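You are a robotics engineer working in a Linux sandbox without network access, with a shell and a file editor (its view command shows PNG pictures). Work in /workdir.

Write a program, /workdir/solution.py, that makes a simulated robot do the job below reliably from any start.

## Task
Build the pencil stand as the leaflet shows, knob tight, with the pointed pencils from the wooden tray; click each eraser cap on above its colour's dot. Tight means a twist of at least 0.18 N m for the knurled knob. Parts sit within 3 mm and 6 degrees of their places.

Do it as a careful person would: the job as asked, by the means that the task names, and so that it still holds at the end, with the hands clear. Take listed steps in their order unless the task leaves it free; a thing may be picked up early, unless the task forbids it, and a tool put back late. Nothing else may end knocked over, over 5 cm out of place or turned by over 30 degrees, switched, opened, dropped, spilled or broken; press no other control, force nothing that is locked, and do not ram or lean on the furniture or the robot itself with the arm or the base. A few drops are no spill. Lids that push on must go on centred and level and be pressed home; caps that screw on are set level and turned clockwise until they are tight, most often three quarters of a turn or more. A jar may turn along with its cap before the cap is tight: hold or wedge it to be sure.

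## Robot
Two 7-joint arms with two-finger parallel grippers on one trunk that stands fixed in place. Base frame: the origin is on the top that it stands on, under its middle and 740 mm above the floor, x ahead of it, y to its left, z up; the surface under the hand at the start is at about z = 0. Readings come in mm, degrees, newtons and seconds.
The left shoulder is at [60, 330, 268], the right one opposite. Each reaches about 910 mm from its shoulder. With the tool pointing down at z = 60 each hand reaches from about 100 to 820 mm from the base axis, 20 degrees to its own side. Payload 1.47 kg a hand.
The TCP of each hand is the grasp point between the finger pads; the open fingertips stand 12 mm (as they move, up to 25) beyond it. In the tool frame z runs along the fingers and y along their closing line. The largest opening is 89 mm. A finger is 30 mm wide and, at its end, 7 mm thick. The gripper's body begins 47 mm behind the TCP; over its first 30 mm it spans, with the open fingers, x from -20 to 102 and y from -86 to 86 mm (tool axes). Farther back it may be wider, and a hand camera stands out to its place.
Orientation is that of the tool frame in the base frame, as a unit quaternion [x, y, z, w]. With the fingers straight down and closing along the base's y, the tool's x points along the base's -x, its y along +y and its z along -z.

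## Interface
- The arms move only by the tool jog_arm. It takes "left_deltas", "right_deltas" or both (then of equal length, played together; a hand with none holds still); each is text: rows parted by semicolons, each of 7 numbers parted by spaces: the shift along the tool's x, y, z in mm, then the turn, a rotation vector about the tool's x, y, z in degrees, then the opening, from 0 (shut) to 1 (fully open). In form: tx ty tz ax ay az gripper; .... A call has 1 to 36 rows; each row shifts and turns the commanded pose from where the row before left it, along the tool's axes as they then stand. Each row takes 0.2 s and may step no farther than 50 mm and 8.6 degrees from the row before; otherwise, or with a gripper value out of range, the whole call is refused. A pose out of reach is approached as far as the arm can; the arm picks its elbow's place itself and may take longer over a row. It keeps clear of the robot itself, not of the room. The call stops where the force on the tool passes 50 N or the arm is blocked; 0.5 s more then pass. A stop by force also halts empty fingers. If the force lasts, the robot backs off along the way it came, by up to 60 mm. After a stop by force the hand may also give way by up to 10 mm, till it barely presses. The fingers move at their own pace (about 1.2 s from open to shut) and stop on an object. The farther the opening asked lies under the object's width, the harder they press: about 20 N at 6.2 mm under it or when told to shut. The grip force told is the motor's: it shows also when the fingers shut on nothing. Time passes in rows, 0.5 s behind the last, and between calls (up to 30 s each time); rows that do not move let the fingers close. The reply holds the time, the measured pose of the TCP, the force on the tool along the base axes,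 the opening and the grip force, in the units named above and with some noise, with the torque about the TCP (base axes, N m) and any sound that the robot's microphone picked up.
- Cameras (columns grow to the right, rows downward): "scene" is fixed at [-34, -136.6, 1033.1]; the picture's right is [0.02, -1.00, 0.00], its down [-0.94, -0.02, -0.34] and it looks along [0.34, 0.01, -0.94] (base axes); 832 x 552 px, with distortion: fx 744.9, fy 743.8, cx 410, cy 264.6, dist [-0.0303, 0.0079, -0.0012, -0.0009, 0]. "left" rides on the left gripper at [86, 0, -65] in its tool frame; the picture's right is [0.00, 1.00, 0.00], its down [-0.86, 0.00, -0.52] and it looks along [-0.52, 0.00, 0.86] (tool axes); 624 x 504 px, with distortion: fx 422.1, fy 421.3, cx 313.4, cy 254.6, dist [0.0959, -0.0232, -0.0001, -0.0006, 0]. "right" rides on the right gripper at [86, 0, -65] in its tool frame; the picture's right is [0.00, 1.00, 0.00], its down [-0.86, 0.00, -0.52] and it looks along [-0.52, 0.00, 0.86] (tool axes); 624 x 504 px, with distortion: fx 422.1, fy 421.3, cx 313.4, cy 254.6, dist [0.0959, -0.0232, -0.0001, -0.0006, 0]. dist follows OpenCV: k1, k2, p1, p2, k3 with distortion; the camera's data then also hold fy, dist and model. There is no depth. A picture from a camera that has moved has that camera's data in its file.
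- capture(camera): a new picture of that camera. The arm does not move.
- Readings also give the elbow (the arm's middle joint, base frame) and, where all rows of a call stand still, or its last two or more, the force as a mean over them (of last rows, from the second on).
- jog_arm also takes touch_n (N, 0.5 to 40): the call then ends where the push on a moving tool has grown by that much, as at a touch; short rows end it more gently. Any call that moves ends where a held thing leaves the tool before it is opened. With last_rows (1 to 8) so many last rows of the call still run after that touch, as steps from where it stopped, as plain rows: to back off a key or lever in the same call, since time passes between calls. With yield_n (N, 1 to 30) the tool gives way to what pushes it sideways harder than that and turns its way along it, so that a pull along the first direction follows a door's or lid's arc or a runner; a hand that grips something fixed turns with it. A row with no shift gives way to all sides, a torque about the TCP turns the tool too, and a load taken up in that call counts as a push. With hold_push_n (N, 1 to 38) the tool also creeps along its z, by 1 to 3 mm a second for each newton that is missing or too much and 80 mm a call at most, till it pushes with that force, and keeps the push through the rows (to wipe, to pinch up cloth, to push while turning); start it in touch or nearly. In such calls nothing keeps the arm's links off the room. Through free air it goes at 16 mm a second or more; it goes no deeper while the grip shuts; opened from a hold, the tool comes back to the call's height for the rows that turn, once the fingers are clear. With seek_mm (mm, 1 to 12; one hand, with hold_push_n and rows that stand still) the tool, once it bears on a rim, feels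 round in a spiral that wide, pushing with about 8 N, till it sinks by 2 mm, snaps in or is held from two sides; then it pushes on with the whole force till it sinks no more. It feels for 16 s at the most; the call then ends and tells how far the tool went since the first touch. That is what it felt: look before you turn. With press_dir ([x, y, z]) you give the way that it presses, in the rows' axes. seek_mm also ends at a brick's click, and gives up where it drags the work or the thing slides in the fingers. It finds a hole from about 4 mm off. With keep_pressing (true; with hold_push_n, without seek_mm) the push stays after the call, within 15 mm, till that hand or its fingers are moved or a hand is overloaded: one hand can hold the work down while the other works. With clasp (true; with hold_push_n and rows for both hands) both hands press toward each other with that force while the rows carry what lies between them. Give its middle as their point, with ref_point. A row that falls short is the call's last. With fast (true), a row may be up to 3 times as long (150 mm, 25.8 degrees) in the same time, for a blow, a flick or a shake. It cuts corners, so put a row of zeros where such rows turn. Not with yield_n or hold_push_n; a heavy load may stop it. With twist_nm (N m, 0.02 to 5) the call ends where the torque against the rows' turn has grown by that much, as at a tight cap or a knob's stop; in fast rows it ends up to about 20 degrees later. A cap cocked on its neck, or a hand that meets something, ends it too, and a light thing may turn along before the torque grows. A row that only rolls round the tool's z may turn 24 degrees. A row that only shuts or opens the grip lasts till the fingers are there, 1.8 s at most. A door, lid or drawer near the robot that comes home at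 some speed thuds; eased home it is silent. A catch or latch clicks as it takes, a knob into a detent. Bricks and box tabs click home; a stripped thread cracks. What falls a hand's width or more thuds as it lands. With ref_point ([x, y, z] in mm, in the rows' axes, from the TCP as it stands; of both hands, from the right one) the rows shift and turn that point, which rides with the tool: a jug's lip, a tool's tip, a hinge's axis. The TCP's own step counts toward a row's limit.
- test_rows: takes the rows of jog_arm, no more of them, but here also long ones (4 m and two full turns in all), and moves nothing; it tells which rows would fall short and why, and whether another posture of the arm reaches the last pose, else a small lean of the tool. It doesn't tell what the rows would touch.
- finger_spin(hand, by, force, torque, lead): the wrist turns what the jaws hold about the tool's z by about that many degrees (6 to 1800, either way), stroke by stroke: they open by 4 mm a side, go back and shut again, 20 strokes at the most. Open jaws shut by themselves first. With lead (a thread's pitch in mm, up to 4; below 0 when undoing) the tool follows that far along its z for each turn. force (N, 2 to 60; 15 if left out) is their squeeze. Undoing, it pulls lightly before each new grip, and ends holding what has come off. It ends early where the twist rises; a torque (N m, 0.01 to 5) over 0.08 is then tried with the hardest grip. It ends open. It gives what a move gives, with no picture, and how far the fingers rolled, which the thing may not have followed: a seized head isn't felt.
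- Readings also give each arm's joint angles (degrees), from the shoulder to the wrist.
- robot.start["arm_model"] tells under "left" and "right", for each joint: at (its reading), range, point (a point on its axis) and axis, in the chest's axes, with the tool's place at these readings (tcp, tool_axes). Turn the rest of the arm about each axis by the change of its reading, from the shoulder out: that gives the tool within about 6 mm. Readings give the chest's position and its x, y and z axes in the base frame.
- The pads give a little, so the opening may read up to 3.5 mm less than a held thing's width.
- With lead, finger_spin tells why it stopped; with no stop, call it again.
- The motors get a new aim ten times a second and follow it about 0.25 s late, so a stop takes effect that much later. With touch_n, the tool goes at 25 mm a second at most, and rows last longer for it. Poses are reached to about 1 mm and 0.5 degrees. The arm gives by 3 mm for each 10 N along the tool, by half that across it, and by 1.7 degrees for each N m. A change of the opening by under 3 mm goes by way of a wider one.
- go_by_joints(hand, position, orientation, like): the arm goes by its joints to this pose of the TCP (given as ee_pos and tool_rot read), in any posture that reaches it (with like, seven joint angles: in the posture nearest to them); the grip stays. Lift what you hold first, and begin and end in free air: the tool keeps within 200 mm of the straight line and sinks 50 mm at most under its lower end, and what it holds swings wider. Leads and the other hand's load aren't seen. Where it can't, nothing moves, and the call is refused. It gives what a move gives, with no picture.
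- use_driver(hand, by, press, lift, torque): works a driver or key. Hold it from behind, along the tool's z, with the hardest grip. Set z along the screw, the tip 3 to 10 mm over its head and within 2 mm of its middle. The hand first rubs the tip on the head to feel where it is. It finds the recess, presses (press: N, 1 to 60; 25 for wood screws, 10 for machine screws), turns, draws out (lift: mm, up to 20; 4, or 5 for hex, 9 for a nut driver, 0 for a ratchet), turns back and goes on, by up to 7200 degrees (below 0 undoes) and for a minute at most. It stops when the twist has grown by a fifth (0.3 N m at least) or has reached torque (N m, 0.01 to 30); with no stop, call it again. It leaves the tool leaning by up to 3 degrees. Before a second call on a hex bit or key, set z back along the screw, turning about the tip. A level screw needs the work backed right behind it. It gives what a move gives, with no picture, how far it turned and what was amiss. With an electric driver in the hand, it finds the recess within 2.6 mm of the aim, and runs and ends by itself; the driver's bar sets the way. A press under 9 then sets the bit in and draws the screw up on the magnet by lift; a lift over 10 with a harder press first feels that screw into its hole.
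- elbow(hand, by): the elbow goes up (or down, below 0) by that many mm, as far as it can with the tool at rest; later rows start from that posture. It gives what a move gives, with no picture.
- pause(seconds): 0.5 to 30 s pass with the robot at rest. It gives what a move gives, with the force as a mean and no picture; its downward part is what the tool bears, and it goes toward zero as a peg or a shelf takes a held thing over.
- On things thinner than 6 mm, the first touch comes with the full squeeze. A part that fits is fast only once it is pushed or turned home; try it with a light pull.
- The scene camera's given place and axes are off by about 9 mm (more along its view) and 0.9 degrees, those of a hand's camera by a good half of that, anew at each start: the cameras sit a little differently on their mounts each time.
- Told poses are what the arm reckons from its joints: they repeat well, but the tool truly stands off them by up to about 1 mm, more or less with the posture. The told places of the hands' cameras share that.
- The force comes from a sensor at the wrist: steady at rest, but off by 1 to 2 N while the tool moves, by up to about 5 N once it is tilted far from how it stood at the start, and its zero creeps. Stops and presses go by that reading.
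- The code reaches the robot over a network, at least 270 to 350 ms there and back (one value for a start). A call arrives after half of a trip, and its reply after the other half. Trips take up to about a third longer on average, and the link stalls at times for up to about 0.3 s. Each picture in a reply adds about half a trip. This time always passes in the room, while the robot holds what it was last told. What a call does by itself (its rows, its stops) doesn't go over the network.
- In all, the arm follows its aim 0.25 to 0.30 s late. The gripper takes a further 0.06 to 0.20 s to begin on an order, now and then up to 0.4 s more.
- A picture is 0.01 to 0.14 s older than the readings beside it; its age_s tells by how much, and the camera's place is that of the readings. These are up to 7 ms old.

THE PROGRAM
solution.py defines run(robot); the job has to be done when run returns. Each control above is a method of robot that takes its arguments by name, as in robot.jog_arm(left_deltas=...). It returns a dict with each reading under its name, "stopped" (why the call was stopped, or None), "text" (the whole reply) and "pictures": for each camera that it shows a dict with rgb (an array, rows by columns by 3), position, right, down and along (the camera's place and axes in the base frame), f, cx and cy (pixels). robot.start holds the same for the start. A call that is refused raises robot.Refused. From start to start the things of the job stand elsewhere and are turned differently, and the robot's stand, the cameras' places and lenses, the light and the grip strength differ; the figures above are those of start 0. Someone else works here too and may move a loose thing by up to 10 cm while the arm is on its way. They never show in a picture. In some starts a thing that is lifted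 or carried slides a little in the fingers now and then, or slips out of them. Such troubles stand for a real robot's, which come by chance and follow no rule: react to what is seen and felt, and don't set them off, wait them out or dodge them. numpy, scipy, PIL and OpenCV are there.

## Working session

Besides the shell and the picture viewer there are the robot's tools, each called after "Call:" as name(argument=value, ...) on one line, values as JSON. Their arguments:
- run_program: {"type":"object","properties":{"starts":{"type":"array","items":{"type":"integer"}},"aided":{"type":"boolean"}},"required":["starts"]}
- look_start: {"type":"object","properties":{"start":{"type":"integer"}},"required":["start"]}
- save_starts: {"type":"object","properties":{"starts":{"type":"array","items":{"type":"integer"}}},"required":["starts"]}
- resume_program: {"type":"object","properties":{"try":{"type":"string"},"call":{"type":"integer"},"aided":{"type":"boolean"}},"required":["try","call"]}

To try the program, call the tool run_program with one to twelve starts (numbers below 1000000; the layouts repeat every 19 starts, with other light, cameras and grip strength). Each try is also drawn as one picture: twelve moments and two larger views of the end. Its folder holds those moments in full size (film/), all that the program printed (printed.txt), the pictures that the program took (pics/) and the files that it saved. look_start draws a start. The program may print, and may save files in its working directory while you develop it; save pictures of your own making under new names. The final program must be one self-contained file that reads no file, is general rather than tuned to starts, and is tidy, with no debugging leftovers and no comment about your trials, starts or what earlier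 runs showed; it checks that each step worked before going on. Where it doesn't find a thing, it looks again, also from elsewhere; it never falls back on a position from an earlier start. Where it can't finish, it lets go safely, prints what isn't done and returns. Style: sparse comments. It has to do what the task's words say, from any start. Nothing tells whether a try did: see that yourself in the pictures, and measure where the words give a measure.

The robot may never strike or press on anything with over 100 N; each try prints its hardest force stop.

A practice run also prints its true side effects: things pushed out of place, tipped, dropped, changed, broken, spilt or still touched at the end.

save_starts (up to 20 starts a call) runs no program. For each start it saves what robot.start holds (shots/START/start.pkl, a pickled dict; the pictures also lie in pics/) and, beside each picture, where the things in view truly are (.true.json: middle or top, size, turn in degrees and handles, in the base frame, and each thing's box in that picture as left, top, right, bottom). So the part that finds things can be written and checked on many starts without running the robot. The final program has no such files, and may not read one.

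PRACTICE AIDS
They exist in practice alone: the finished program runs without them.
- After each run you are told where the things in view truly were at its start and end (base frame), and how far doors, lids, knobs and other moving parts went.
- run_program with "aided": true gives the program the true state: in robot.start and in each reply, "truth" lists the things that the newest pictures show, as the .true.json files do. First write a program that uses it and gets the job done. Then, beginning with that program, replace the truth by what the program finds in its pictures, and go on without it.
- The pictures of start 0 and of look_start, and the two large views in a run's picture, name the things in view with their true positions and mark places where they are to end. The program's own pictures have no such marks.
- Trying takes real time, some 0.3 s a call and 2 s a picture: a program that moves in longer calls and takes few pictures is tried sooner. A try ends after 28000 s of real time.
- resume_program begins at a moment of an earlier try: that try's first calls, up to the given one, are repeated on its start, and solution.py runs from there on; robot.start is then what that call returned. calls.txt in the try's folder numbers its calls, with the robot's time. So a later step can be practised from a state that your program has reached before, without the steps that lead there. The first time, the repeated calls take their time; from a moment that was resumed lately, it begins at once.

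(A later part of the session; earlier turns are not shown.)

```bash
cd /workdir && cat src/c_hand.py src/h_grip.py
```

```text
# ---------------------------------------------------------------- moving

class Hand:
    """One arm with its gripper and camera. aim is the commanded pose, now the measured one."""

    def __init__(self, robot, side, room):
        self.robot, self.side, self.room = robot, side, room
        self.chain = Chain(robot.start, side)
        self.other = self.parking = self.base = None
        self.holding = self.held = self.grip_gap = self.lay = None
        self.parked = self.snapped = False
        self.opening = FULL_GAP
        self.mount, self.setbacks, self.trail, self.random = np.zeros(7), [], [], np.random.default_rng(0)
        self.read(robot.start)
        self.aim = self.now

    def read(self, reply):
        self.now = Pose(reply[self.side + "_ee_pos"], Rotation.from_quat(reply[self.side + "_tool_rot"]).as_matrix())
        self.q = np.array(reply[self.side + "_joint angles"], float)
        self.gap = reply[self.side + "_finger_gap"]
        self.stopped = reply.get("stopped") or ""
        self.snapped |= "snap" in reply.get("text", "")
        if self.holding and (self.gap < self.grip_gap - min(4, self.grip_gap / 2) or "left the tool" in self.stopped):
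            self.aim = self.now
            raise Dropped(f"the {self.holding.name} slipped out")
        return reply

    def load(self):
        if self.holding is None:
            return None
        spheres = self.holding.spheres()
        return np.c_[self.held(spheres[:, :3]), spheres[:, 3]]

    def clearance(self, q, other_q, skip=(), gap=None, load=None, floor=None):
        """The least distance to the room, and to the robot beyond a margin."""
        links, tool = self.chain.bodies(q, self.gap if gap is None else gap, load)
        other = np.concatenate([*self.other.chain.bodies(other_q, FULL_GAP), self.other.chain.column()], 1)
        other = other[:, other[0, :, 3] > 15]
        return np.minimum.reduce([
            self.room.distance(tool, [*skip, self.side], floor),
            self.room.distance(links[:, 2:], [self.side]) - 10,
            sphere_gap(tool, links[:, :5]) - 4,
            sphere_gap(np.concatenate([tool, links[:, 7:]], 1), self.chain.column()) - 4,
            sphere_gap(np.concatenate([tool, links], 1), other) - 58])

    def postures(self, poses, **options):
        """Postures for the poses, with their ease and their clearance; the other arm gives way if it is empty."""
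        q, reached = self.chain.solve(poses)
        ease, clear = np.where(reached, self.chain.ease(q), -99), np.full(len(q), -99.0)
        if (ease > -5).any():
            clear[ease > -5] = self.clearance(q[ease > -5], self.other.q if self.other.holding else self.other.parking, **options)
        return q, ease, clear

    def dislike(self, poses):
        """A cost for each pose that is near to those at which the hand has failed."""
        cost = np.zeros(poses.axes.shape[:-2])
        for setback in self.setbacks:
            alike = (poses.axes * setback.axes).sum((-1, -2)) > 2.75
            cost += (np.linalg.norm(poses.p - setback.p, axis=-1) < 75) * (12 + 60 * alike)
        return cost

    def detours(self, ends):
        """Postures above the two ends, those passed lately, and others scattered between them."""
        poses = self.chain.pose(np.repeat(ends, 60, 0))
        rises = self.random.uniform(15, 280, (120, 1))
        shifts = rises * (UP + self.random.normal(0, 0.4, (120, 3)) * (np.arange(120) % 3 > 0)[:, None])
        above, reached = self.chain.solve(Pose(poses.p + shifts, poses.axes), np.repeat(ends, 60, 0))
        known = np.vstack([above[reached], self.parking, *self.trail[-16:]])
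        mixed = np.vstack([ends, known])[self.random.integers(len(known) + 2, size=(2, 240))]
        share, scatter = self.random.random((2, 240, 1))
        between = mixed[0] * share + mixed[1] * (1 - share) + scatter * self.random.normal(0, (25, 25, 0, 25, 20, 30, 40), (240, 7))
        q = np.vstack([known, between])
        return q[self.chain.ease(q) > -5]

    def route(self, goal, berth):
        """Postures to pass on a way to the goal that keeps that far from things, except near its ends."""
        def margins(q):
            away = np.linalg.norm(self.chain.pose(q).p[:, None] - places, axis=2) + np.abs(q[:, None] - ends).max(2)
            return self.clearance(q, self.other.q, load=load) - np.minimum((away / 4 + spare).min(1) - 3, berth)

        @lru_cache(None)
        def passable(a, b):
            way = np.linspace(nodes[a], nodes[b], 3 + int(np.abs(nodes[b] - nodes[a]).max() / 2))
            return margins(way[1::5]).min() >= 0 and margins(way).min() >= 0

        nodes = ends = np.array([self.q, goal])
        load = self.load()
        places, spare = self.chain.pose(ends).p, self.clearance(ends, self.other.q, load=load)
        if passable(0, 1):
            return [goal]
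        nodes = self.detours(ends)
        nodes = np.vstack([ends, nodes[margins(nodes) > 0]])
        lengths = np.linalg.norm((nodes[:, None] - nodes) * vec(1.5, 1.5, 1, 1, 0.7, 0.7, 0.4), axis=2) + 20
        doubt = np.zeros(len(nodes))
        for failures in range(250):
            # As ways fail, short hops are preferred more and more.
            costs = lengths ** (1 + min(failures / 40, 1.5)) * (1 + doubt)
            before, way = dijkstra(costs, indices=1, return_predecessors=True)[1], [0]
            while way[-1] > 1 or len(way) == 1:
                way.append(before[way[-1]])
            if way[-1] < 0:
                break
            blocked = next(([a, b] for a, b in zip(way, way[1:]) if not passable(a, b)), None)
            if not blocked:
                for middle in way[1:-1]:
                    k = way.index(middle)
                    if passable(way[k - 1], way[k + 1]):
                        way.remove(middle)
                return list(nodes[way[1:]])
            lengths[blocked, blocked[::-1]] = np.inf
            doubt[blocked] += 0.1
        return None

    def go(self, pose, q=None):
        """Moves by the joints on a clear way; if it is stopped, it tries a wider one."""
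        if q is None:
            (q,), (ease,), _ = self.postures(pose)
            if ease < -4:
                raise Blocked(f"the {self.side} arm can't reach {np.round(pose.p)}")
        self.parked = False
        for berths in ((18, 10, 4, -4), (55, 35)):
            stops = next(filter(None, (self.route(q, berth) for berth in berths)), None)
            if stops and all(self.swing(stop, pose if stop is stops[-1] else None) for stop in stops):
                return
        self.setbacks.append(pose)
        raise Blocked(f"the {self.side} arm finds no way to {np.round(pose.p)}")

    def swing(self, q, pose=None):
        """A long move strays from the even way, so it goes in stages, the shorter the nearer it comes to things."""
        clear = self.clearance(np.linspace(self.q, q, 20), self.other.q, load=self.load()).min()
        longest = np.minimum((60, 80, 80, 80, 80, 80, 360), 55 + 1.5 * max(clear, 0))
        count = int((np.abs(q - self.q) / longest).max()) + 1
        *stages, last = np.linspace(self.q, q, count + 1)[1:]
        return all(self.reach(like) for like in stages) and self.reach(last, pose)

    def reach(self, like, pose=None):
        pose = pose or self.chain.pose(like)[0]
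        try:
            self.read(self.robot.go_by_joints(hand=self.side, position=pose.p.tolist(), like=like.tolist(),
                                              orientation=Rotation.from_matrix(pose.axes).as_quat().tolist()))
            arrived = not self.stopped and np.linalg.norm(self.now.p - pose.p) < 8
        except self.robot.Refused:
            way = self.chain.pose(np.linspace(self.q, like, 2 + int(np.abs(like - self.q).max() / 15)))
            arrived = all(self.slide(stop) for stop in [*way[1:-1], pose])
        self.aim = pose if arrived else self.now
        self.trail.append(self.q)
        return arrived

    def jog(self, rows, **options):
        text = "; ".join(" ".join(f"{v:.4f}" for v in [*row, self.opening / FULL_GAP]) for row in rows)
        return self.read(self.robot.jog_arm(**{self.side + "_deltas": text}, **options))

    def slide(self, pose, step=25.0, **options):
        """Moves straight; tells whether it got there without a stop."""
        shift, turn = pose.p - self.aim.p, rotvec_of(self.aim.axes.T @ pose.axes)
        count = int(np.ceil(max(np.linalg.norm(shift) / step, np.linalg.norm(turn) / 8, 1)))
        for first in range(0, count, 36):
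            rows = []
            for _ in range(min(36, count - first)):
                rows.append([*(self.aim.axes.T @ shift / count), *(turn / count)])
                self.aim = Pose(self.aim.p + shift / count, self.aim.axes @ turned(turn / count))
            if self.jog(rows, **options)["stopped"] or np.linalg.norm(self.now.p - self.aim.p) > 8:
                self.aim = self.now
                return False
        return True

    def circle(self, radius):
        """Swings out by the radius and spirals back in."""
        spiral = np.r_[0, radius / 2, np.linspace(radius, 0.5, 34), 0][:, None] * towards(np.arange(37) * 40)
        shifts = np.diff(spiral, axis=0) @ self.aim.axes
        if self.jog(np.c_[shifts, 0 * shifts])["stopped"]:
            self.aim = self.now

    def press(self, force, seconds=1.2):
        """Pushes straight down with that force."""
        self.jog([np.zeros(6)] * round(seconds * 5), hold_push_n=force, press_dir=(-self.aim.axes[2]).tolist())
        self.aim = self.now

    def part(self):
        return self.now * self.held

    def set_fingers(self, opening):
        if abs(opening - self.opening) > 0.5:
            self.opening = float(np.clip(opening, 0, FULL_GAP))
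            self.jog([np.zeros(6)] * 2)

    def look(self):
        self.read(self.robot.pause(seconds=0.5))
        return View(self.robot.capture(camera=self.side)["pictures"][self.side], self)


def viewpoints(target, distance, heading, pitch):
    """Tool poses from which the camera looks at the target, pitched that far from straight down."""
    axes = tool_axes(heading, CAMERA_PITCH - np.asarray(pitch, float))
    return Pose(target - (axes @ CAMERA_AXES[:, 2]) * np.asarray(distance, float)[..., None] - axes @ CAMERA_PLACE, axes)


# ---------------------------------------------------------------- taking parts

HOVER = 58.0
ANY_LEAN = 0, -20, 20, -35, 35, -50, 50


def grasps(kind, pose, floor, leans, endwise):
    """Tool poses for gripping the part, how wide it is there, and a cost for each pose."""
    low, high = kind.band
    point, rim = pose(UP * (low + high) / 2), 4
    if pose.tilt < 20:
        width, depth = kind.width, (high - low) / 2
        turn, lean, aside, shy = grid(np.arange(0, 360, 180 if kind is SIGN else 15), leans, (0, -7, 7), (0, 0.45))
        heading, cost = pose.yaw + turn, np.abs(lean - leans[0]) / 2
        if kind in CAPS:
            cost += np.abs(wrap(turn - 90, 180)) / 15
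    elif kind is PENCIL and point[2] < 20:
        turn, lean, aside, shy, along = grid((0, 180), (0, -12, 12, -23, 23), 0, 0, (0, -42, 42))
        point, width, depth = kind.middle(pose) + np.outer(along, pose.axes[:, 2]), kind.width, 2.5
        heading, cost = bearing(pose.axes[:, 2]) + turn, np.abs(lean) / 2 + np.abs(along) / 10
    else:
        width, way = 2 * kind.radius, unit(at_height(pose.axes[:, 2], 0))
        if endwise:
            ends = (pose(kind.shape.vertices) - kind.middle(pose)) @ way
            point, width = kind.middle(pose) + way * (ends.min() + ends.max()) / 2, np.ptp(ends)
        depth, rim = min(point[2] - floor - 1.5, 7), 1
        turn, lean, aside, shy = grid((0, 180), (-35, -25, -12, 0, 12, 25, 35, 45, 55), (0, -4, 4, -9, 9, -13, 13), 0)
        heading, cost = bearing(way) + turn + 90 * endwise, 15.0 * (np.abs(aside) > 9)
    sin, cos, depth = np.abs(np.sin(np.radians(lean))), np.cos(np.radians(lean)), depth * (1 - shy)
    inward = np.clip(0.45 * depth / (sin + 1e-6), 4.5, 15) + aside
    beyond = (depth - inward * sin) / cos
    local = np.c_[(inward - 15) * np.where(lean < 0, -1, 1), 0 * lean, fingertip(width) - beyond]
    tools = Pose(point, tool_axes(heading, lean)) * Pose(-local)
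    good = (inward > rim) & (beyond > 0.5)
    return tools[good], width, (cost + np.abs(aside) + 25 * shy)[good]


class Seat:
    """A place on the stand, with the turns that a part may have there; it enters from that far above.

    If square, the tool's axis must be the part's.
    """

    def __init__(self, cell, place, spins, entry, skip=(), costs=0.0, square=False):
        self.cell, self.place, self.spins, self.square = cell, place, np.array(spins, float), square
        self.costs, self.rise = costs + 0 * self.spins, entry + 26
        self.skip, self.floor = ["unseen", "base", "discs", *skip], None

    def poses(self, hand):
        return self.cell.base_for(hand) * Pose.upright(np.tile(self.place, (len(self.spins), 1)), self.spins), self.costs


class Clearing:
    """Free places on the table where a part may rest with these axes, turned any way."""

    square, rise, skip, floor = False, HOVER, ["unseen"], 0.0

    def __init__(self, cell, kind, axes):
        rest = kind.rest(axes)
        x, y, yaw = grid(np.arange(170, 500, 25), cell.base.p[1] + np.arange(-200, 330, 25), np.arange(0, 360, 30))
        poses = Pose.upright(np.c_[x, y, 0 * x], yaw) * rest
        points = poses.p[:, None] + poses.axes[:, None, :, 2] * np.linspace(0, kind.height, 9)[:, None]
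        skip = ["unseen", kind.name, kind.name + " hub"]
        free = cell.room.distance(points @ np.diag((1, 1, 0, 0))[:3], skip, floor=0) - kind.radius
        costs = np.maximum(70 - free, 0) / 2 + np.hypot(x - 330, y) / 25
        best = [k for k in np.argsort(costs)[:96] if free[k] > 3]
        self.goals, self.costs = poses[best], costs[best]

    def poses(self, hand):
        inward = unit(at_height(hand.chain.shoulder, 0) - self.goals.p)
        return self.goals, self.costs - 8 * (self.goals.axes[:, :, 2] * inward).sum(1)


class Notch:
    """The place in the tray from which the last pencil was taken."""

    square, rise, skip, floor = False, HOVER, ["unseen", "pencils", "tray"], 0.0

    def __init__(self, cell):
        self.pencil = cell.notch

    def poses(self, hand):
        if not self.pencil:
            return None, np.zeros(0)
        both = Pose([(0, 0, 0), PENCIL.height * UP], turned([(0, 0, 0), (180, 0, 0)]))
        return self.pencil * both, vec(0, 3)


class Plan:
    """How a hand takes a part, and the seat and the pose in which it is to end."""

    def __init__(self, cost, hand, tool, width, opening, seat, goal):
        self.cost, self.hand, self.tool, self.width, self.opening = cost, hand, tool, width, opening
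        self.seat, self.goal = seat, goal


class Picker(Cell):
    """Finds, takes and puts down parts."""

    def rate(self, hand, tools, rise, **options):
        """A cost for the hand's standing at each pose and that far above it; infinite where it can't."""
        _, first, same = np.unique(np.round(np.c_[tools.p, 50 * tools.axes.reshape(-1, 9)]), axis=0,
                                   return_index=True, return_inverse=True)
        q, ease, clear = hand.postures(tools[first], **options)
        good = (ease > 0) & (clear > 0)
        if good.any():
            above, reached = hand.chain.solve(tools[first][good].raised(rise), q[good])
            ease[good] = np.where(reached, np.minimum(ease[good], hand.chain.ease(above)), -99)
        cost = np.maximum(20 - ease, 0) / 2 + 2 * np.maximum(6 - clear, 0) ** 1.5 + np.maximum(15 - clear, 0) / 3
        cost += np.abs(q[:, 6]) / 60 + np.abs(q[:, 4]) / 15 + hand.dislike(tools[first])
        return np.where((ease > 0) & (clear > 0), cost, np.inf)[same.ravel()]

    def choose(self, kind, pose, seat, hands, endwise=False):
        floor = max((z for z in self.levels(pose.p) if z < kind.middle(pose)[2]), default=0.0)
        tools, width, costs = grasps(kind, pose, floor, kind.leans if isinstance(seat, Seat) else ANY_LEAN, endwise)
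        if not len(costs) or (kind is PENCIL and kind.middle(pose)[2] < 20 and isinstance(seat, Seat)):
            return None
        if seat.square:
            grips = pose.inverse() * tools
            costs[(grips.tilt < 179) | (np.hypot(*grips.p[:, :2].T) > 0.5)] = np.inf
        best, skip = None, [kind.name, kind.name + " hub", "unseen", "pencils"]
        costs += 10 * np.maximum(2 - self.room.distance(carried(hand_spheres(width), tools.p, tools.axes), skip, floor), 0)
        for hand in hands:
            rates = [self.rate(hand, tools, HOVER, gap=width + spare, skip=skip, floor=floor) + extra
                     for spare, extra in ((15, 0), (6, 6))]
            picks = costs + np.min(rates, 0)
            order = [k for k in np.argsort(picks)[:60] if np.isfinite(picks[k])]
            goals, extra = seat.poses(hand)
            if not order or not len(extra):
                continue
            i, j = grid(order, range(len(extra))).astype(int)
            ends = goals[j] * (pose.inverse() * tools[i])
            options = dict(skip=[*seat.skip, kind.name, kind.name + " hub"], floor=seat.floor)
            total = picks[i] + extra[j] + self.rate(hand, ends, seat.rise, gap=width + 8, **options) + 4 * hand.parked
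            k = total.argmin()
            if total[k] < (best.cost if best else np.inf):
                opening = width + (15 if rates[0][i[k]] <= rates[1][i[k]] else 6)
                best = Plan(total[k], hand, tools[i[k]], width, opening, seat, goals[j[k]])
        return best

    def plan(self, kind, pose, seat, hands):
        """A way to the seat, else to a place from which the part may be taken better."""
        plan = self.choose(kind, pose, seat, hands) or self.choose(kind, pose, seat, self.hands)
        if kind is PENCIL:
            plan = plan or self.choose(kind, pose, Notch(self), self.hands)
        else:
            for axes, endwise in ((np.eye(3), False), (pose.axes, False), (pose.axes, True)):
                plan = plan or self.choose(kind, pose, Clearing(self, kind, axes), self.hands, endwise)
        note("plan", plan and (plan.hand.side, type(plan.seat).__name__, round(plan.cost, 1)))
        return plan

    def sight(self, views, kind, near):
        """The part's pose if the pictures show it near the expected one, standing or fallen."""
        middle, fallen = kind.middle(near), near.tilt > 20
        if kind is PENCIL:
            return next((pose for pose in self.pointed_pencils(views[-1]) if np.linalg.norm(kind.middle(pose) - middle) < 14), None)
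        score, pose = self.recognise(views, kind, middle, 14, fallen)
        if score < 0.75 or fallen:
            other = self.recognise(views, kind, middle, 14, not fallen)
            score, pose = other if other[0] > score + 0.12 * (len(views) < 2) else (score, pose)
        note("sight", kind.name, len(views), score, pose and (pose.p, pose.tilt))
        return pose if score > 0.42 else None

    def refine(self, views, kind, pose):
        spin = 8 if kind.period or pose.tilt > 20 else 0
        rise = 0 if kind is PENCIL and pose.p[2] < 20 else 0.4 * len(views) ** 2
        pose, support = fit(views, kind.shape, pose, (3, 3, rise, 0, 0, spin), reaches=(6, 3, 2))
        note("refined", kind.name, kind.middle(pose), pose.yaw, pose.tilt, support); truth("", kind, pose)
        return pose if support > 0.3 else None

    def inspect(self, kind, pose, plan):
        """Looks at the part closely, from another side than that of the planned grip; if need be, from a second one."""
        middle, tools = kind.middle(pose), [plan.tool] if plan else []
        hand = plan.hand if plan else self.nearest(middle)
        distance, period = (260, 180) if kind is PENCIL else (170 + 1.5 * kind.radius, 360)
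        self.use(hand).set_fingers(FULL_GAP)
        for pitch in (14, 20) if kind is PENCIL else (42, 28):
            self.views.append(self.look_at(hand, middle, distance, pitch, unlike=tools, period=period))
            seen = self.sight(self.views[-1:], kind, pose)
            if seen:
                self.traces[kind] = kind.middle(seen)
                return self.refine(self.views[-1:], kind, seen) or seen
            if not self.views[-1].at(self.views[-1].mask(kind.tone), kind.shape.cover(self.views[-1], pose, 0)).any():
                break
            tools.append(self.views[-1].tool)
        return None

    def approach(self, kind, seat):
        """Brings a hand over the part, looking at it from two sides; gives the plan and the part's pose."""
        for _ in range(8):
            pose = self.locate(kind)
            seen = self.inspect(kind, pose, self.choose(kind, pose, seat, self.hands))
            if seen:
                self.put(kind, seen)
                plan = self.plan(kind, seen, seat, [self.views[-1].hand])
                if not plan:
                    self.spot_board([self.look_at(self.views[-1].hand, seen.p, 380, 14)])
                    raise Trouble(f"no hand can take the {kind.name}")
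                self.use(plan.hand).set_fingers(plan.opening)
                plan.hand.go(plan.tool.raised(HOVER))
                self.views.append(plan.hand.look())
                again = kind.falls and self.sight(self.views[-2:], kind, seen)
                if again and abs(again.tilt - seen.tilt) > 20:
                    self.put(kind, again)
                    continue
                exact = self.refine(self.views[-2:], kind, seen)
                if exact and np.linalg.norm(exact.p - seen.p) < 5:
                    self.put(kind, exact)
                    plan.tool = exact * seen.inverse() * plan.tool
                    return plan, exact
            self.lose(kind, kind.middle(pose))
            self.stale[kind] -= 1
        raise Trouble(f"the {kind.name} wasn't found again")

    def grip(self, plan, kind, pose):
        """Goes down from above the part and closes on it; tells whether the hand holds it."""
        hand = plan.hand
        clear = max(kind.height if pose.tilt < 20 else 0, 12) + 4
        flat = kind is PENCIL and pose.p[2] < 20
        arrived = hand.slide(plan.tool.raised(clear)) and hand.slide(plan.tool.raised(-4 * flat), step=3, touch_n=5 - 2 * flat)
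        if arrived or (flat and np.linalg.norm(hand.now.p - plan.tool.p) < 3):
            hand.set_fingers(0)
            note("gripped", hand.gap, plan.width, hand.now.p - plan.tool.p)
            if -min(4, plan.width / 2) < hand.gap - plan.width < 2:
                hand.holding, hand.grip_gap, hand.lay = kind, hand.gap, pose.axes
                hand.held = Pose((hand.now.inverse() * pose).p * (1, 0, 1), (plan.tool.inverse() * pose).axes)
                self.remove(kind)
                if kind is PENCIL:
                    self.taken.append((kind.middle(pose), len(self.views)))
                    if not flat and abs(pose.axes[:, 2] @ self.tray.axes[:, 1]) < 0.02:
                        self.notch = pose
                return True
            hand.set_fingers(plan.opening)
        hand.setbacks.append(plan.tool)
        hand.slide(plan.tool.raised(HOVER))
        return False

    def steady(self, view):
        """Whether the picture shows the held part where it was in the fingers."""
        hand, kind = view.hand, view.hand.holding
        if kind is PENCIL:
            truth("held", kind, hand.part(), hand)
            return True
        part, vertices = hand.part(), kind.shape.vertices
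        pose, support = fit([view], kind.shape, part, (3, 1, 3, 1, 4, 1 if kind.period else 0),
                            reaches=(10, 5, 2.5, 2), frame=hand.now.axes)
        shifts = np.linalg.norm(view.project(pose(vertices)) - view.project(part(vertices)), axis=1)
        shift = np.mean(shifts / [view.scale(p) for p in part(vertices)])
        note("in hand", (hand.now.inverse() * pose).p - hand.held.p, "shift", shift, "support", support, hand.gap)
        truth("held", kind, hand.part(), hand)
        return shift < 2 and support > 0.3

    def take(self, kind, seat):
        """Takes the part in a grip that suits the seat, and gives the plan for that."""
        for _ in range(7):
            try:
                plan, pose = self.approach(kind, seat)
            except Blocked:
                continue
            if self.grip(plan, kind, pose):
                plan.hand.slide(plan.tool.raised(HOVER))
                if self.steady(plan.hand.look()) and plan.seat is seat:
                    return plan
                self.put_down(plan.hand, None if plan.seat is seat else plan.goal)
        raise Trouble(f"the {kind.name} couldn't be gripped")

    def free_place(self, hand):
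        """A pose in which the hand can set down what it holds."""
        for place in [Notch(self)] * (hand.holding is PENCIL) + [Clearing(self, hand.holding, hand.lay)]:
            goals, costs = place.poses(hand)
            if len(costs):
                costs = costs + self.rate(hand, goals * hand.held.inverse(), HOVER, gap=hand.gap + 8, skip=place.skip, floor=-2)
            if np.isfinite(costs).any():
                return goals[costs.argmin()]
        raise Trouble(f"there is no room to put the {hand.holding.name} down")

    def put_down(self, hand, goal=None):
        """Sets the held part down, at a free place unless one is given."""
        kind = hand.holding
        for _ in range(4):
            goal = goal or self.free_place(hand)
            tool = goal * hand.held.inverse()
            note("PUT DOWN", kind.middle(goal), goal.tilt)
            try:
                hand.go(tool.raised(HOVER))
            except Blocked:
                goal = None
                continue
            hand.slide(tool.raised(-1 if kind is PENCIL else -3), step=3, touch_n=3)
            self.release(hand, HOVER)
            self.stale[kind] = len(self.views)
            self.put(kind, goal)
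            return
        raise Trouble(f"there is no way to put the {kind.name} down")

    def release(self, hand, rise):
        hand.holding = None
        hand.set_fingers(hand.gap + 8)
        hand.slide(hand.aim.raised(rise))
```

```bash
cd /workdir && cat src/j_job.py; cat tmp/zones.py; cat tmp/reach.py; cat tmp/pl.py
```

```text
# ---------------------------------------------------------------- the job

PECKS = np.vstack([np.zeros(3), ring(1.3, 0, count=6)[[0, 3, 1, 4, 2, 5]], ring(2.4, 0, count=9, first=20)])
GUIDE_TOP, PENCIL_FOOT, CAP_DEPTH = 80.0, 17.5, 11.6
TIGHT = 0.27


class Builder(Picker):
    """The leaflet's steps."""

    def __init__(self, robot):
        super().__init__(robot)
        self.holes = {}

    def mount(self, kind, seat, insert):
        """Takes the part to its seat and inserts it, till a picture shows it there."""
        for failures in range(6):
            plan = None
            try:
                plan = self.take(kind, seat)
                hand = plan.hand
                with suppress(Blocked):
                    for _ in range(1 if kind is PENCIL else 2):
                        hand.go((plan.goal * hand.held.inverse()).raised(seat.rise))
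                        view, hand.snapped = hand.look(), False
                        if not self.steady(view) or insert(plan, view):
                            break
                        hand.slide((plan.goal * hand.held.inverse()).raised(seat.rise))
                if hand.holding:
                    if failures:
                        hand.setbacks.append(plan.goal * hand.held.inverse())
                    self.put_down(hand)
                    continue
            except Dropped:
                hand = next(hand for hand in self.hands if hand.holding)
                hand.holding = None
                note("DROPPED", hand.now.p, hand.part().p)
                hand.set_fingers(hand.grip_gap + 8)
                hand.slide(hand.aim.raised(30))
            last = kind.middle(hand.part())
            if plan and np.linalg.norm((last - plan.goal.p)[:2]) < 30 and self.confirm(hand, kind, plan.goal):
                return
            self.lose(kind, last)
            self.traces[kind] = last
        raise Trouble(f"the {kind.name} doesn't go on")

    def lower(self, hand, goal, entry, home, force):
        """Lowers the held part till it snaps in or touches less than home above its goal; off a rim it tries beside."""
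        tool = goal * hand.held.inverse()
        hand.slide(tool.raised(entry + 4))
        tool.p += at_height(goal.p - hand.part().p, 0)
        height = entry + 1
        for attempt, offset in enumerate(PECKS):
            aside = Pose(tool.p + offset, tool.axes)
            hand.slide(aside.raised(height + 3))
            untouched = hand.slide(aside.raised(-5), step=3 if height > 20 else 2, touch_n=force)
            height = hand.part().p[2] - goal.p[2]
            if home < height < entry - 20:
                hand.press(8, 6.0)
                height = hand.part().p[2] - goal.p[2]
            note("lowered", offset, hand.part().p - goal.p, untouched, hand.snapped)
            if hand.snapped or height < home + min(0.4 * attempt, 1.2):
                return hand.snapped or not untouched
            hand.slide(hand.aim.raised(3))
        return False

    def feed(self, hand, goal):
        """Feeds the held pencil through the guide disc and tells whether it ends at the depth of its socket.

        It may hang askew, so the hole is also felt for on both sides; circling with the point in the hole centres it.
        """
        def sink(aside):
            untouched = hand.slide(Pose(tool.p + aside - 8 * UP, tool.axes), step=3, touch_n=2.5)
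            note("sunk", aside, hand.part().p - goal.p, untouched)
            return np.nan if untouched else hand.part().p[2] - goal.p[2]

        tool, entry = goal * hand.held.inverse(), GUIDE_TOP - PENCIL_FOOT
        hand.slide(tool.raised(entry + 8))
        tool.p += at_height(goal.p - hand.part().p, 0)
        across = tool.axes[:, 1]
        for sway in np.outer((0, 6, -6, 12, -12), np.cross(UP, across)):
            hand.slide(Pose(tool.p + sway, tool.axes).raised(entry + 8))
            height = sink(sway)
            if not height > entry - 4:
                break
            hand.slide(hand.aim.raised(8))
        for aside in np.outer((0, 0, 1.6, -1.6, 0, 0.8, -0.8), across):
            if not 9 < height < entry - 12:
                break
            hand.slide(Pose(tool.p + aside, tool.axes).raised(height + 1.8))
            hand.circle(5)
            height = sink(aside)
        return -2.8 < height <= 9

    def find_top(self, view, foot):
        """The middle of the eraser's top, if the picture shows that of a pencil standing at foot."""
        for score, pose in search([view], ERASER, [Pose(foot + UP * PENCIL.height)], 8):
            pose, support = fit([view], ERASER, pose, (1.5, 1.5, 0, 0, 0, 0), reaches=(3, 2))
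            hue, saturation, _ = (np.median(view.at(layer, ERASER.cover(view, pose, 0.7))) for layer in view.hsv())
            note("top", score, support, pose.p - foot, hue, saturation); truth("", PENCIL, Pose((pose.p + foot) / 2 - 95 * UP))
            if score > 0.3 and support > 0.55 and 10 < hue < 25 and 0.25 < saturation < 0.85:
                return pose.p
        return None

    def shows_seated(self, view, kind, goal):
        if kind is PENCIL:
            return self.find_top(view, goal.p) is not None
        play, sway = (2.5, 5) if kind in CAPS else (0.7, 0)
        for _, near in search([view], kind.shape, [goal], sway):
            pose, support = fit([view], kind.shape, near, (play, play, 2, 0, 0, 3 if kind.period else 0), reaches=(6, 3, 2))
            colour = colouring([view], kind, pose)
            note("check", kind.name, pose.p - goal.p, wrap(pose.yaw - goal.yaw), "support", support, "colour", colour); truth("placed", kind, goal)
            return support > 0.35 and colour > 0.25 and abs(pose.p[2] - goal.p[2]) < 3
        return False

    def confirm(self, hand, kind, goal):
        """Whether the part is seen in its place, from where the hand is or else from two other sides."""
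        views = [hand.look()]
        while not self.shows_seated(views[-1], kind, goal):
            if len(views) == 3:
                return False
            views.append(self.look_at(hand, goal(UP * kind.height), 190, 45, unlike=[view.tool for view in views]))
        return True

    def stack(self, kind, z):
        def insert(plan, _):
            if not self.lower(plan.hand, plan.goal, STUD_TOP - z, 7, 5):
                return False
            self.release(plan.hand, STUD_TOP + 15 - z)
            return True

        self.mount(kind, Seat(self, z * UP, np.arange(0, 360, kind.period or 15), STUD_TOP - z, ["post"]), insert)
        if kind.radius > 50:
            self.room.put("discs", self.base.p, 57, z + 14)
        self.room.put("post", self.base.p, 16, STUD_TOP)

    def screw_knob(self):
        def insert(plan, _):
            hand = plan.hand
            if not self.lower(hand, plan.goal, 10, 9.2, 5):
                return False
            hand.holding = None
            for _ in range(5):
                hand.read(self.robot.finger_spin(hand=hand.side, by=1440, force=15, torque=TIGHT, lead=1.25))
                hand.aim, hand.opening = hand.now, hand.gap
                tight = "twist" in hand.stopped
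                if tight:
                    break
            hand.slide(hand.aim.raised(45))
            if not tight:
                raise Trouble("the knob doesn't get tight")
            return True

        self.mount(KNOB, Seat(self, 114 * UP, np.arange(0, 360, 15), 10, ["post"], square=True), insert)
        self.room.put("post", self.base.p, 16, 130)
        self.room.put("pin", self.base.p, 4, 139)

    def push_sign(self):
        def insert(plan, _):
            if not self.lower(plan.hand, plan.goal, 9, 4, 6):
                return False
            plan.hand.press(8)
            self.release(plan.hand, 50)
            return True

        self.mount(SIGN, Seat(self, 130 * UP, (0, 180), 9, ["post", "pin"]), insert)
        self.room.put_box("pin", self.base.raised(85), vec(19, 3, 85))

    def measure_guide(self):
        hand, views = self.right, []
        for _ in range(2):
            views.append(self.look_at(hand, self.base.p + GUIDE_TOP * UP, 250, 25, unlike=[view.tool for view in views]))
        pose, support = fit(views, GUIDE.shape, self.base_for(hand).raised(68), (1, 1, 0.7, 0, 0, 3), reaches=(6, 3, 2))
        guide = self.base_for(hand).inverse() * pose
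        note("guide", guide.p, guide.yaw, support)
        if support < 0.3:
            raise Trouble("the guide disc's holes aren't seen")
        self.holes = {colour: at_height(guide(HOLE_CIRCLE * towards(angle)), PENCIL_FOOT) for colour, angle in self.bearings.items()}

    def stand_pencil(self):
        def insert(plan, _):
            if not self.feed(plan.hand, plan.goal):
                return False
            self.release(plan.hand, 35)
            return True

        empty = [colour for colour in COLOURS if f"{colour} pencil" not in self.room.cylinders]
        colour = max(empty, key=lambda colour: np.linalg.norm(self.base(self.holes[colour]) - self.right.chain.shoulder))
        self.mount(PENCIL, Seat(self, self.holes[colour], np.arange(0, 360, 15), GUIDE_TOP - PENCIL_FOOT), insert)
        self.room.put(f"{colour} pencil", self.base(self.holes[colour]), 8, PENCIL_FOOT + PENCIL.height + 2)

    def check_pencil(self, colour):
        """Stands a pencil at the dot again if none is seen there and a loose one is found."""
        hand = min(self.hands, key=lambda hand: hand.parked)
        foot = self.base_for(hand)(self.holes[colour])
        try:
            if self.confirm(hand, PENCIL, Pose(foot)):
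                return
            self.lose(PENCIL, foot)
            self.traces[PENCIL] = foot
            self.locate(PENCIL)
        except Trouble:
            return
        self.room.drop(f"{colour} pencil")
        self.stand_pencil()

    def click_cap(self, kind):
        def insert(plan, view):
            hand = plan.hand
            foot, hover = self.base_for(hand)(self.holes[kind.tone]), hand.aim
            top = self.find_top(view, foot)
            for rise in (15, -12):
                if top is None:
                    hand.slide(hover.raised(rise))
                    top = self.find_top(hand.look(), foot)
            if top is not None:
                plan.goal = Pose(top - CAP_DEPTH * UP, plan.goal.axes)
            if not self.lower(hand, plan.goal, CAP_DEPTH, 4, 6):
                return False
            if not hand.snapped:
                hand.press(11)
            self.release(hand, 45)
            return True

        self.check_pencil(kind.tone)
        place, spins = self.holes[kind.tone] + UP * (PENCIL.height - CAP_DEPTH), np.arange(0, 360, 15)
        self.mount(kind, Seat(self, place, spins, CAP_DEPTH, [f"{kind.tone} pencil"], 12.0 * (spins % 180 != 0)), insert)
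        self.room.put(f"{kind.tone} pencil", self.base(place), 11, place[2] + kind.height + 2)

    def steps(self):
        """Each step's name, with the function and the arguments that do it."""
        stacked = (SOCKET, BASE_TOP), (SPACER, 42.0), (GUIDE, 68.0), (COLLAR, 94.0)
        return [("finding the kit", self.explore),
                *[(kind.name, self.stack, kind, z) for kind, z in stacked],
                ("knob", self.screw_knob), ("sign", self.push_sign), ("finding the holes", self.measure_guide),
                *[(f"pencil {number}", self.stand_pencil) for number in range(1, 7)],
                *[(kind.name, self.click_cap, kind) for kind in CAPS]]

    def attempt(self, step, *arguments):
        try:
            step(*arguments)
        except (Trouble, self.robot.Refused) as trouble:
            print(f"Trouble: {trouble}.")
            self.withdraw()
            return False
        return True

    def build(self):
        """Gives the names of the steps that fail twice or can't follow; the caps don't depend on each other."""
        undone, stuck = [], False
        for name, step, *arguments in self.steps():
            if stuck or not any(self.attempt(step, *arguments) for _ in range(2)):
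                undone.append(name)
                stuck = stuck or step != self.click_cap
        return undone

    def withdraw(self):
        """Sets down what is still held and takes the hands away."""
        for hand in self.hands:
            with suppress(Trouble):
                if hand.holding:
                    self.put_down(hand)
            with suppress(Trouble):
                if hand.holding:
                    hand.slide(hand.aim.raised(-hand.now.p[2]), step=4, touch_n=3)
                    self.release(hand, HOVER)
            hand.holding = None
        for hand in self.hands:
            with suppress(Trouble):
                self.park(hand)


def run(robot):
    job = Builder(robot)
    undone = job.build()
    job.withdraw()
    print(f"Not done: {', '.join(undone)}." if undone else "The pencil stand is built.")
import json,numpy as np,cv2,glob,re,sys,os
bases={}
for f in glob.glob('/workdir/runs/0[24]*/log.txt'):
    m=re.search(r'calibrated \w+ \[[^\]]*\] \[\s*([-\d.]+)\s+([-\d.]+)',open(f).read())
    if m: bases[int(f.split('start')[1].split('/')[0])%19]=(round(float(m[1])),round(float(m[2])))
print(sorted(bases.items()))
side=int(sys.argv[1]); ims=[]
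files=[(k,f'/workdir/shots/{k}/pics/') for k in range(19)]
for k,d in files:
    f=glob.glob(d+'*scene.png')[0]; j=json.load(open(f[:-3]+'json')); a=cv2.imread(f); bx,by=bases[k]
    S=3.2; ys=np.arange(1050,400,-S) if side>0 else np.arange(-500,-1150,-S); xs=np.arange(420,-380,-S)
    Y,X=np.meshgrid(ys+by,xs+bx); P=np.stack([X,Y,0*X],-1)-j['position']
    L=P@np.array([j['right'],j['down'],j['along']]).T; x,y=L[...,0]/L[...,2],L[...,1]/L[...,2]; r=x*x+y*y; g=1+j['dist'][0]*r+j['dist'][1]*r*r
    u,v=j['f']*x*g+j['cx'],j['fy']*y*g+j['cy']; u[(L[...,2]<0)|(r>1.5)]=-9
    im=(255*(cv2.remap(a,u.astype('f4'),v.astype('f4'),1)/255.)**0.7).astype(np.uint8)
    for dx in (0,100,200): cv2.line(im,(0,int((420-dx)/S)),(999,int((420-dx)/S)),(0,255,0) if dx==0 else (255,200,0),1)
    for dy in ((560,620) if side>0 else (-680,-740)): c=int((ys[0]-dy)/S); cv2.line(im,(c,0),(c,999),(0,0,255),1)
    cv2.putText(im,str(k),(3,im.shape[0]-5),0,0.6,(0,255,255),2); ims.append(cv2.copyMakeBorder(im,1,1,1,1,0,value=(255,255,255)))
while len(ims)%7: ims.append(ims[0]*0)
cv2.imwrite('/workdir/tmp/a.png',np.vstack([np.hstack(ims[k:k+7]) for k in range(0,len(ims),7)]))
import os,sys,time,glob
os.chdir('/workdir/tmp')
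exec(open('/workdir/solution.py').read())
def log(*a): pass
def note(*a): pass
rng=np.random.default_rng(int(sys.argv[1]))
mode=sys.argv[2]; N=int(sys.argv[3])
runs=[d for d in sorted(glob.glob('/workdir/runs/02[01]_start*')) if os.path.exists(d+'/cp_17.pkl')]
class Got(Exception): pass
def grab(self,kind,seat,insert): raise Got(kind,seat)
Builder.mount=grab; Builder.check_pencil=lambda *a:None
bad=0; kinds={}
for it in range(N):
    d=runs[rng.integers(len(runs))]
    step=int(rng.choice([1,2,3,4,5,6,14,15,16] if mode!='pencil' else [9,10,11,12,13]))
    job=restore(Logged.__new__(Logged),f'{d}/cp_{step}.pkl'); job.__class__=Builder
    name,fn,*args=job.steps()[step]
    try: fn(*args)
    except Got as e: kind,seat=e.args
    p0=job.places[kind].p if kind in job.places else job.tray.p
    job.remove(kind)
    for _ in range(300):
        if mode=='moved':
            p=p0+rng.uniform(40,100)*towards(rng.uniform(0,360)); rests=kind.rests(False)
        else:
            s=rng.random(); p=p0*s+job.base.p*(1-s)+np.r_[rng.normal(0,70,2),0]
            rests=kind.rests(True) if kind.falls else kind.rests(False)
            if kind is PENCIL: rests=[kind.rest(turned(UP*rng.uniform(0,360))@turned(vec(0,-90,0)))]
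        pose=Pose(at_height(p,0))*rests[rng.integers(len(rests))]
        pts=pose(kind.shape.vertices)*(1,1,0)+UP*2
        if kind is PENCIL: pts=pose(np.outer(np.linspace(0,190,20),UP))
        if p[0]>0 and job.room.distance(np.c_[pts,0*pts[:,0]],['unseen'],floor=0)>(3 if mode=='moved' else 0)+4*(kind is PENCIL): break
    job.put(kind,pose)
    t=time.time(); plan=job.plan(kind,pose,seat,job.hands); t=time.time()-t
    res=type(plan.seat).__name__ if plan else 'NONE'
    hand=plan.hand if plan else job.nearest(pose.p)
    try: job.viewpoint(hand,kind.middle(pose),260 if kind is PENCIL else 170+1.5*kind.radius,14 if kind is PENCIL else 42)
    except Blocked: res+=' NOVIEW'
    kinds[res]=kinds.get(res,0)+1
    if 'NO' in res:
        m=kind.middle(pose); near=sorted((float(Room.distance(type('R',(),dict(cylinders={k:v for k,v in job.room.cylinders.items() if k==n},boxes={k:v for k,v in job.room.boxes.items() if k==n}))(),np.r_[m,0][None],floor=0)),n) for n in [*job.room.cylinders,*job.room.boxes] if n not in('unseen',kind.name,kind.name+' hub'))[:2]
        print(d[-12:],kind.name,m.round(),'tilt',round(float(pose.tilt)),'way',round(float(bearing(pose.axes[:,2]))),res,[(round(a),b) for a,b in near],round(t,1),flush=True)
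print(mode,kinds)
import glob,json,os,sys
d='/workdir/runs/'+sys.argv[1]; t0,t1=map(float,sys.argv[2:4])
calls=[l.split() for l in open(d+'/calls.txt')]
caps=[c for c in calls if c[3]=='capture']
ps=sorted(glob.glob(d+'/pics/*.json'),key=lambda f:int(os.path.basename(f).split('_')[0]))[3:]
prev=0
for c,p in zip(caps,ps):
    if t0<=float(c[1])<=t1:
        j=json.load(open(p)); between=' '.join('%s%.1f'%(x[3][0],float(x[1])-float(calls[int(x[0])-2][1])) for x in calls[prev:int(c[0])-2])
        print(between,'=>',c[0],c[1],os.path.basename(p)[:-5],[round(v) for v in j['position']],[round(v,1) for v in j['along']])
    prev=int(c[0])
```

```bash
cd /workdir && sed -n 1,205p src/e_parts.py
```

```text
# ---------------------------------------------------------------- the kit

BASE_TOP, STUD_TOP, DOT_CIRCLE, HOLE_CIRCLE = 14.1, 124.0, 65.7, 44.2
SIXTHS = np.arange(6) * 60.0
DOTS = Shape(lines=[ring(7.65, BASE_TOP, DOT_CIRCLE * towards(a)) for a in SIXTHS])


def hexagon(across, z):
    return ring(across / np.sqrt(3), z, count=6, first=30)


def disc(plate, top, hole):
    holes = [ring(hole, plate, HOLE_CIRCLE * towards(a)) for a in SIXTHS]
    return Shape([lathe((56.2, 0), (56.2, plate)), lathe((17, plate), (17, top))], [*holes, hexagon(21.1, top)])


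def tube(top):
    return Shape([lathe((15.3, 0), (15.3, top))], [ring(12.8, top)])


class Kind:
    """A kind of part, whose frame stands under its middle.

    It looks the same after a turn by period (0 if round), is gripped where it is width wide, between the heights
    of band, and can lie tilted and rolled as falls lists.
    """

    def __init__(self, name, shape, tone, period, width, band, falls=(), leans=(0, -20, 20)):
        self.name, self.shape, self.tone = name, shape, tone
        self.period, self.width, self.band, self.falls, self.leans = period, width, band, falls, leans
        self.radius, self.height = np.hypot(*shape.vertices[:, :2].T).max(), shape.vertices[:, 2].max()

    def middle(self, pose):
        return pose(UP * self.height / 2)

    def spheres(self):
        if self.radius > 50:
            return np.c_[ring(45, 7, count=16), np.full(16, 11)]
        count = int(np.ceil(self.height / 2 / self.radius))
        return np.array([(0, 0, (k + 0.5) * self.height / count, 1.25 * self.radius) for k in range(count)])

    def rest(self, axes):
        """The pose in which it touches the table with its middle over the origin."""
        return Pose(at_height(-axes[:, 2] * self.height / 2, -(self.shape.vertices @ axes[2]).min()), axes)

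    def rests(self, fallen):
        step = 15 if self.radius < 17 else 5
        if not fallen:
            return [Pose.upright(np.zeros(3), yaw) for yaw in range(0, self.period or 1, step)]
        return [self.rest(turned(UP * way) @ turned(vec(0, tilt, 0)) @ turned(UP * roll))
                for tilt, roll in self.falls for way in range(0, 360, step)]


KNOB_SHAPE = Shape([lathe((15.6, 0), (15.6, 15.8)), lathe((3, 16), (3, 25))], [ring(2.6, 25), ring(14.8, 16)])
SIGN_SHAPE = Shape([lathe((9, 0), (9, 12.5)), block(18.8, 2.2, 13.3, 38.8)], [block(18.8, 2.2, 38.8, 38.8)[:4]])
CAP_SHAPE = Shape([np.vstack([lathe((6, 0), (6.3, 13.7)), ring(1, 0) * vec(6.4, 1.2, 0) + 26 * UP])])
SOCKET = Kind("socket disc", disc(13.7, 28, 8), "walnut", 60, 34, (16, 28), leans=(-35,))
SPACER = Kind("brass spacer", tube(26), "brass", 0, 30.6, (15, 26), [(90, 0)], (0, -25))
GUIDE = Kind("guide disc", disc(11.8, 26, 4.75), "beech", 60, 34, (14, 26))
COLLAR = Kind("top collar", tube(20), "black", 0, 30.6, (4, 20), [(90, 0)])
KNOB = Kind("knob", KNOB_SHAPE, "brass", 0, 31.5, (3, 16), [(90, 0), (144.5, 0)])
SIGN = Kind("sign", SIGN_SHAPE, "white", 180, 4.4, (17, 39), [(104.5, 90)])
CAPS = [Kind(f"{colour} cap", CAP_SHAPE, colour, 180, 12.5, (2.5, 14), [(90, 0), (90, 55), (90, 90), (90, 125), (109, 90)])
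        for colour in COLOURS]
PENCIL = Kind("pencil", Shape([lathe((0.3, 0), (3.85, 23), (3.85, 168), (3.4, 190))]), "yellow", 0, 7.4, (174, 190))
ERASER = Shape([lathe((3.1, -6), (3.1, 0))], [ring(3, 0)])
PARTS = [SOCKET, SPACER, GUIDE, COLLAR, KNOB, SIGN, *CAPS]
TRAY_TOP, TRAY_HALF, BOARD_HALF = 35.0, vec(75, 139.5, 17.5), vec(112, 18, 5)
TRAY = Shape([block(*TRAY_HALF[:2], 0, 35)], [block(*TRAY_HALF[:2] - 5, 35, 35)[:4]])
BOARD = Shape([block(*BOARD_HALF[:2], 0, 10)])


@lru_cache(None)
def patches(view):
    """For each kind, where its colour fills a patch of about its size."""
    (places, pixels), found = view.level(13.0, 2.0), {}
    for kind in PARTS:
        fill, radius = view.from_above(kind.tone, pixels), 10 if kind is SIGN else kind.radius
        sides = [int(side / 4) * 2 + 1 for side in (1.5 * radius, 2 * radius + 18, 2 * radius + 38)]
        inner, near, far = [cv2.boxFilter(fill, -1, (side, side), normalize=False) for side in sides]
        contrast = cv2.GaussianBlur(inner / sides[0] ** 2 - (far - near) / (sides[2] ** 2 - sides[1] ** 2), (0, 0), radius / 6)
        peaks = (contrast > 0.25) & (contrast == cv2.dilate(contrast, np.ones((sides[1],) * 2)))
        found[kind] = places[peaks].astype(float)
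    return found


def colouring(views, kind, pose):
    """How well the kind's colour fills its outline and ends there, from 0 to 1."""
    rates = []
    for view in views:
        inner, outer = [view.at(view.mask(kind.tone), kind.shape.cover(view, pose, inset)) for inset in (1.5, -3)]
        if len(inner) and len(outer):
            rates.append(min(inner.mean() / 0.5, 1) * (1 - 0.7 * outer.mean()))
    return np.mean(rates) if rates else 0.0


def match(views, kind, p, radius, levels, fallen):
    """The score and the pose of the part near p, standing or fallen on one of the levels."""
    poses = [Pose(at_height(p, z)) * rest for z in levels for rest in kind.rests(fallen)]
    for score, pose in search(views, kind.shape, poses, radius)[:1] if poses and views else ():
        faint = kind in (SIGN, COLLAR)
        return score * colouring(views, kind, pose) * (0.9 if fallen else 1) * (1.2 if faint else 1), pose
    return 0.0, None


def best_views(views, kind, p, most=3):
    outline = p + np.vstack([ring(min(kind.radius, 40), 0, count=6), vec(0, 0, kind.height - p[2])])
    return sorted((view for view in views if view.shows(outline).all()), key=lambda view: -view.scale(p))[:most]


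def find_board(views):
    for view in views:
        places, pixels = view.level(10.0, 2.0)
        wood = cv2.morphologyEx(np.uint8(view.from_above("beech", pixels) > 0.5), cv2.MORPH_CLOSE, np.ones((3, 3)))
        _, labels = cv2.connectedComponents(wood)
        for label in np.flatnonzero(np.bincount(labels.ravel())[1:] > 900) + 1:
            centre, sides, angle = cv2.minAreaRect(places[labels == label][:, :2].copy())
            if 140 < max(sides) < 245 and 28 < min(sides) < 52:
                pose = Pose.upright(at_height(centre, 0), angle + 90 * (sides[0] < sides[1]))
                near = [view for view in views if view.shows(pose.p)]
                for score, pose in search(near, BOARD, [pose], 240 - max(sides))[:1] if near else ():
                    if score > 0.45:
                        return fit(near, BOARD, pose, (3, 3, 0, 0, 0, 2))[0]
    return None


def find_pencils(view, z=TRAY_TOP):
    """The pencils that lie level at about height z, each as its pose and whether it is pointed."""
    places, pixels = view.level(z, 1.0)
    yellow = view.from_above("yellow", pixels)
    hue, saturation, _ = view.hsv()
    reddish = saturation * (np.abs(wrap(hue - 10)) < 21) * (saturation > 0.15)
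    lines = cv2.HoughLinesP(np.uint8(yellow > 0.5), 1, np.pi / 360, 70, minLineLength=100, maxLineGap=5)
    points, found, tried = places[yellow > 0.5].astype(float), [], []
    for a, b in [] if lines is None else places[lines[:, 0, 1::2], lines[:, 0, ::2]].astype(float):
        middle, way = (a + b) / 2, unit(b - a)
        if any(np.linalg.norm(np.cross(middle - p, along)) < 6 and np.linalg.norm(middle - p) < 90 for p, along in tried):
            continue
        for _ in range(3):
            near = points[(np.abs((points - middle) @ np.cross(UP, way)) < 6.5) & (np.abs((points - middle) @ way) < 70)]
            middle, way = near.mean(0), np.linalg.eigh(np.cov(near.T))[1][:, 2]
        tried.append((middle, way))
        steps = np.arange(-150, 150.1, 0.5)
        strip = middle + steps[:, None, None] * way + vec(-2, -1, 0, 1, 2)[:, None] * np.cross(UP, way)
        body = cv2.blur(view.at(view.mask("yellow"), view.project(strip)).mean(1), (1, 7)).ravel() > 0.3
        outside = steps[~body]
        ends = outside[outside < 0].max(initial=-999), outside[outside > 0].min(initial=999)
        if not 135 < ends[1] - ends[0] < 178 or not view.shows(middle + np.add(ends, (-21, 21))[:, None] * way).all():
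            continue
        red = view.at(reddish, view.project(strip[:, 1:4])).mean(1)
        wood = [np.interp(end + sign * np.arange(3, 11), steps, red).mean()
                - np.interp(end + sign * np.arange(16, 21), steps, red).mean() for end, sign in zip(ends, (-1, 1))]
        pointed = ends[1] - ends[0] < 156 and max(wood) > 0.1
        up = 1 if wood[0] > wood[1] else -1
        tip = middle + (np.mean(ends) - up * 95.5) * way
        found.append((Pose(tip, np.stack([UP, np.cross(up * way, UP), up * way], 1)), pointed))
    return found


def find_base(view):
    """The base's pose, its x axis through the blue dot, and each colour's bearing from that."""
    dots = [(p, colour) for colour in COLOURS for p in view.blobs(view.mask(colour), BASE_TOP, 90, 330)]
    best = None
    for a, _ in dots:
        for b, _ in dots:
            if abs(np.linalg.norm(b - a) - DOT_CIRCLE) > 6:
                continue
            middle = a + turned(UP * 60) @ (b - a)
            yaw = bearing(a - middle)
            places = middle + DOT_CIRCLE * towards(yaw + SIXTHS)
            hits = {colour: k for p, colour in dots for k in range(6) if np.linalg.norm(places[k] - p) < 8}
            if len(set(hits.values())) == len(hits) >= 5 and (best is None or len(hits) > len(best[2])):
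                best = middle, yaw, hits
    if best is None:
        return None
    middle, yaw, hits = best
    for colour in set(COLOURS) - set(hits):
        hits[colour] = (set(range(6)) - set(hits.values())).pop()
    pose = Pose.upright(at_height(middle, 0), yaw + 60 * hits["blue"])
    pose, support = fit([view], DOTS, pose, (10, 10, 10, 0, 0, 5))
    return (pose, {colour: 60.0 * (k - hits["blue"]) % 360 for colour, k in hits.items()}) if support > 0.45 else None


LEAFLET_WIDTH, LEAFLET_HEIGHT, LEAFLET_SLOPE = 423.0, 308.0, 57.0


def find_leaflet(views, base):
    """The pose of the lower edge of the leaflet, which stands behind the base."""
    rise = vec(np.cos(np.radians(LEAFLET_SLOPE)), 0, np.sin(np.radians(LEAFLET_SLOPE)))
    across, half = vec(0, 1, 0), LEAFLET_WIDTH / 2
    rim = [(y * across, rise) for y in np.linspace(10 - half, half - 10, 20)]
    rim += [(s * half * across + t * rise, -s * across) for s in (-1, 1) for t in np.linspace(15, 280, 10)]
    local = np.array([[p + 7 * inward, p - 7 * inward] for p, inward in rim])
    places, yaws = base.p + grid(np.arange(130, 330, 7), np.arange(-170, 110, 9), 0).T, np.arange(-18, 19, 2.0)
    scores = np.zeros((len(yaws), len(places)))
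    for view in views:
        for score, yaw in zip(scores, yaws) if np.linalg.norm(view.tool.p[:2] - places.mean(0)[:2]) < 450 else ():
            pixels = view.project(places[:, None, None] + local @ turned(UP * yaw).T)
            shown = ((pixels >= 0) & (pixels < view.size)).all((-1, -2))
            light = np.log(view.at(view.smooth()[..., 2], pixels) + 10)
            score += (np.clip(light[..., 0] - light[..., 1], -0.3, 0.3) * shown * (light[..., 0] > 4.3)).sum(1)
    turn, place = np.unravel_index(scores.argmax(), scores.shape)
    return Pose.upright(at_height(places[place], 0), yaws[turn]) if scores.max() > 5 else None
```

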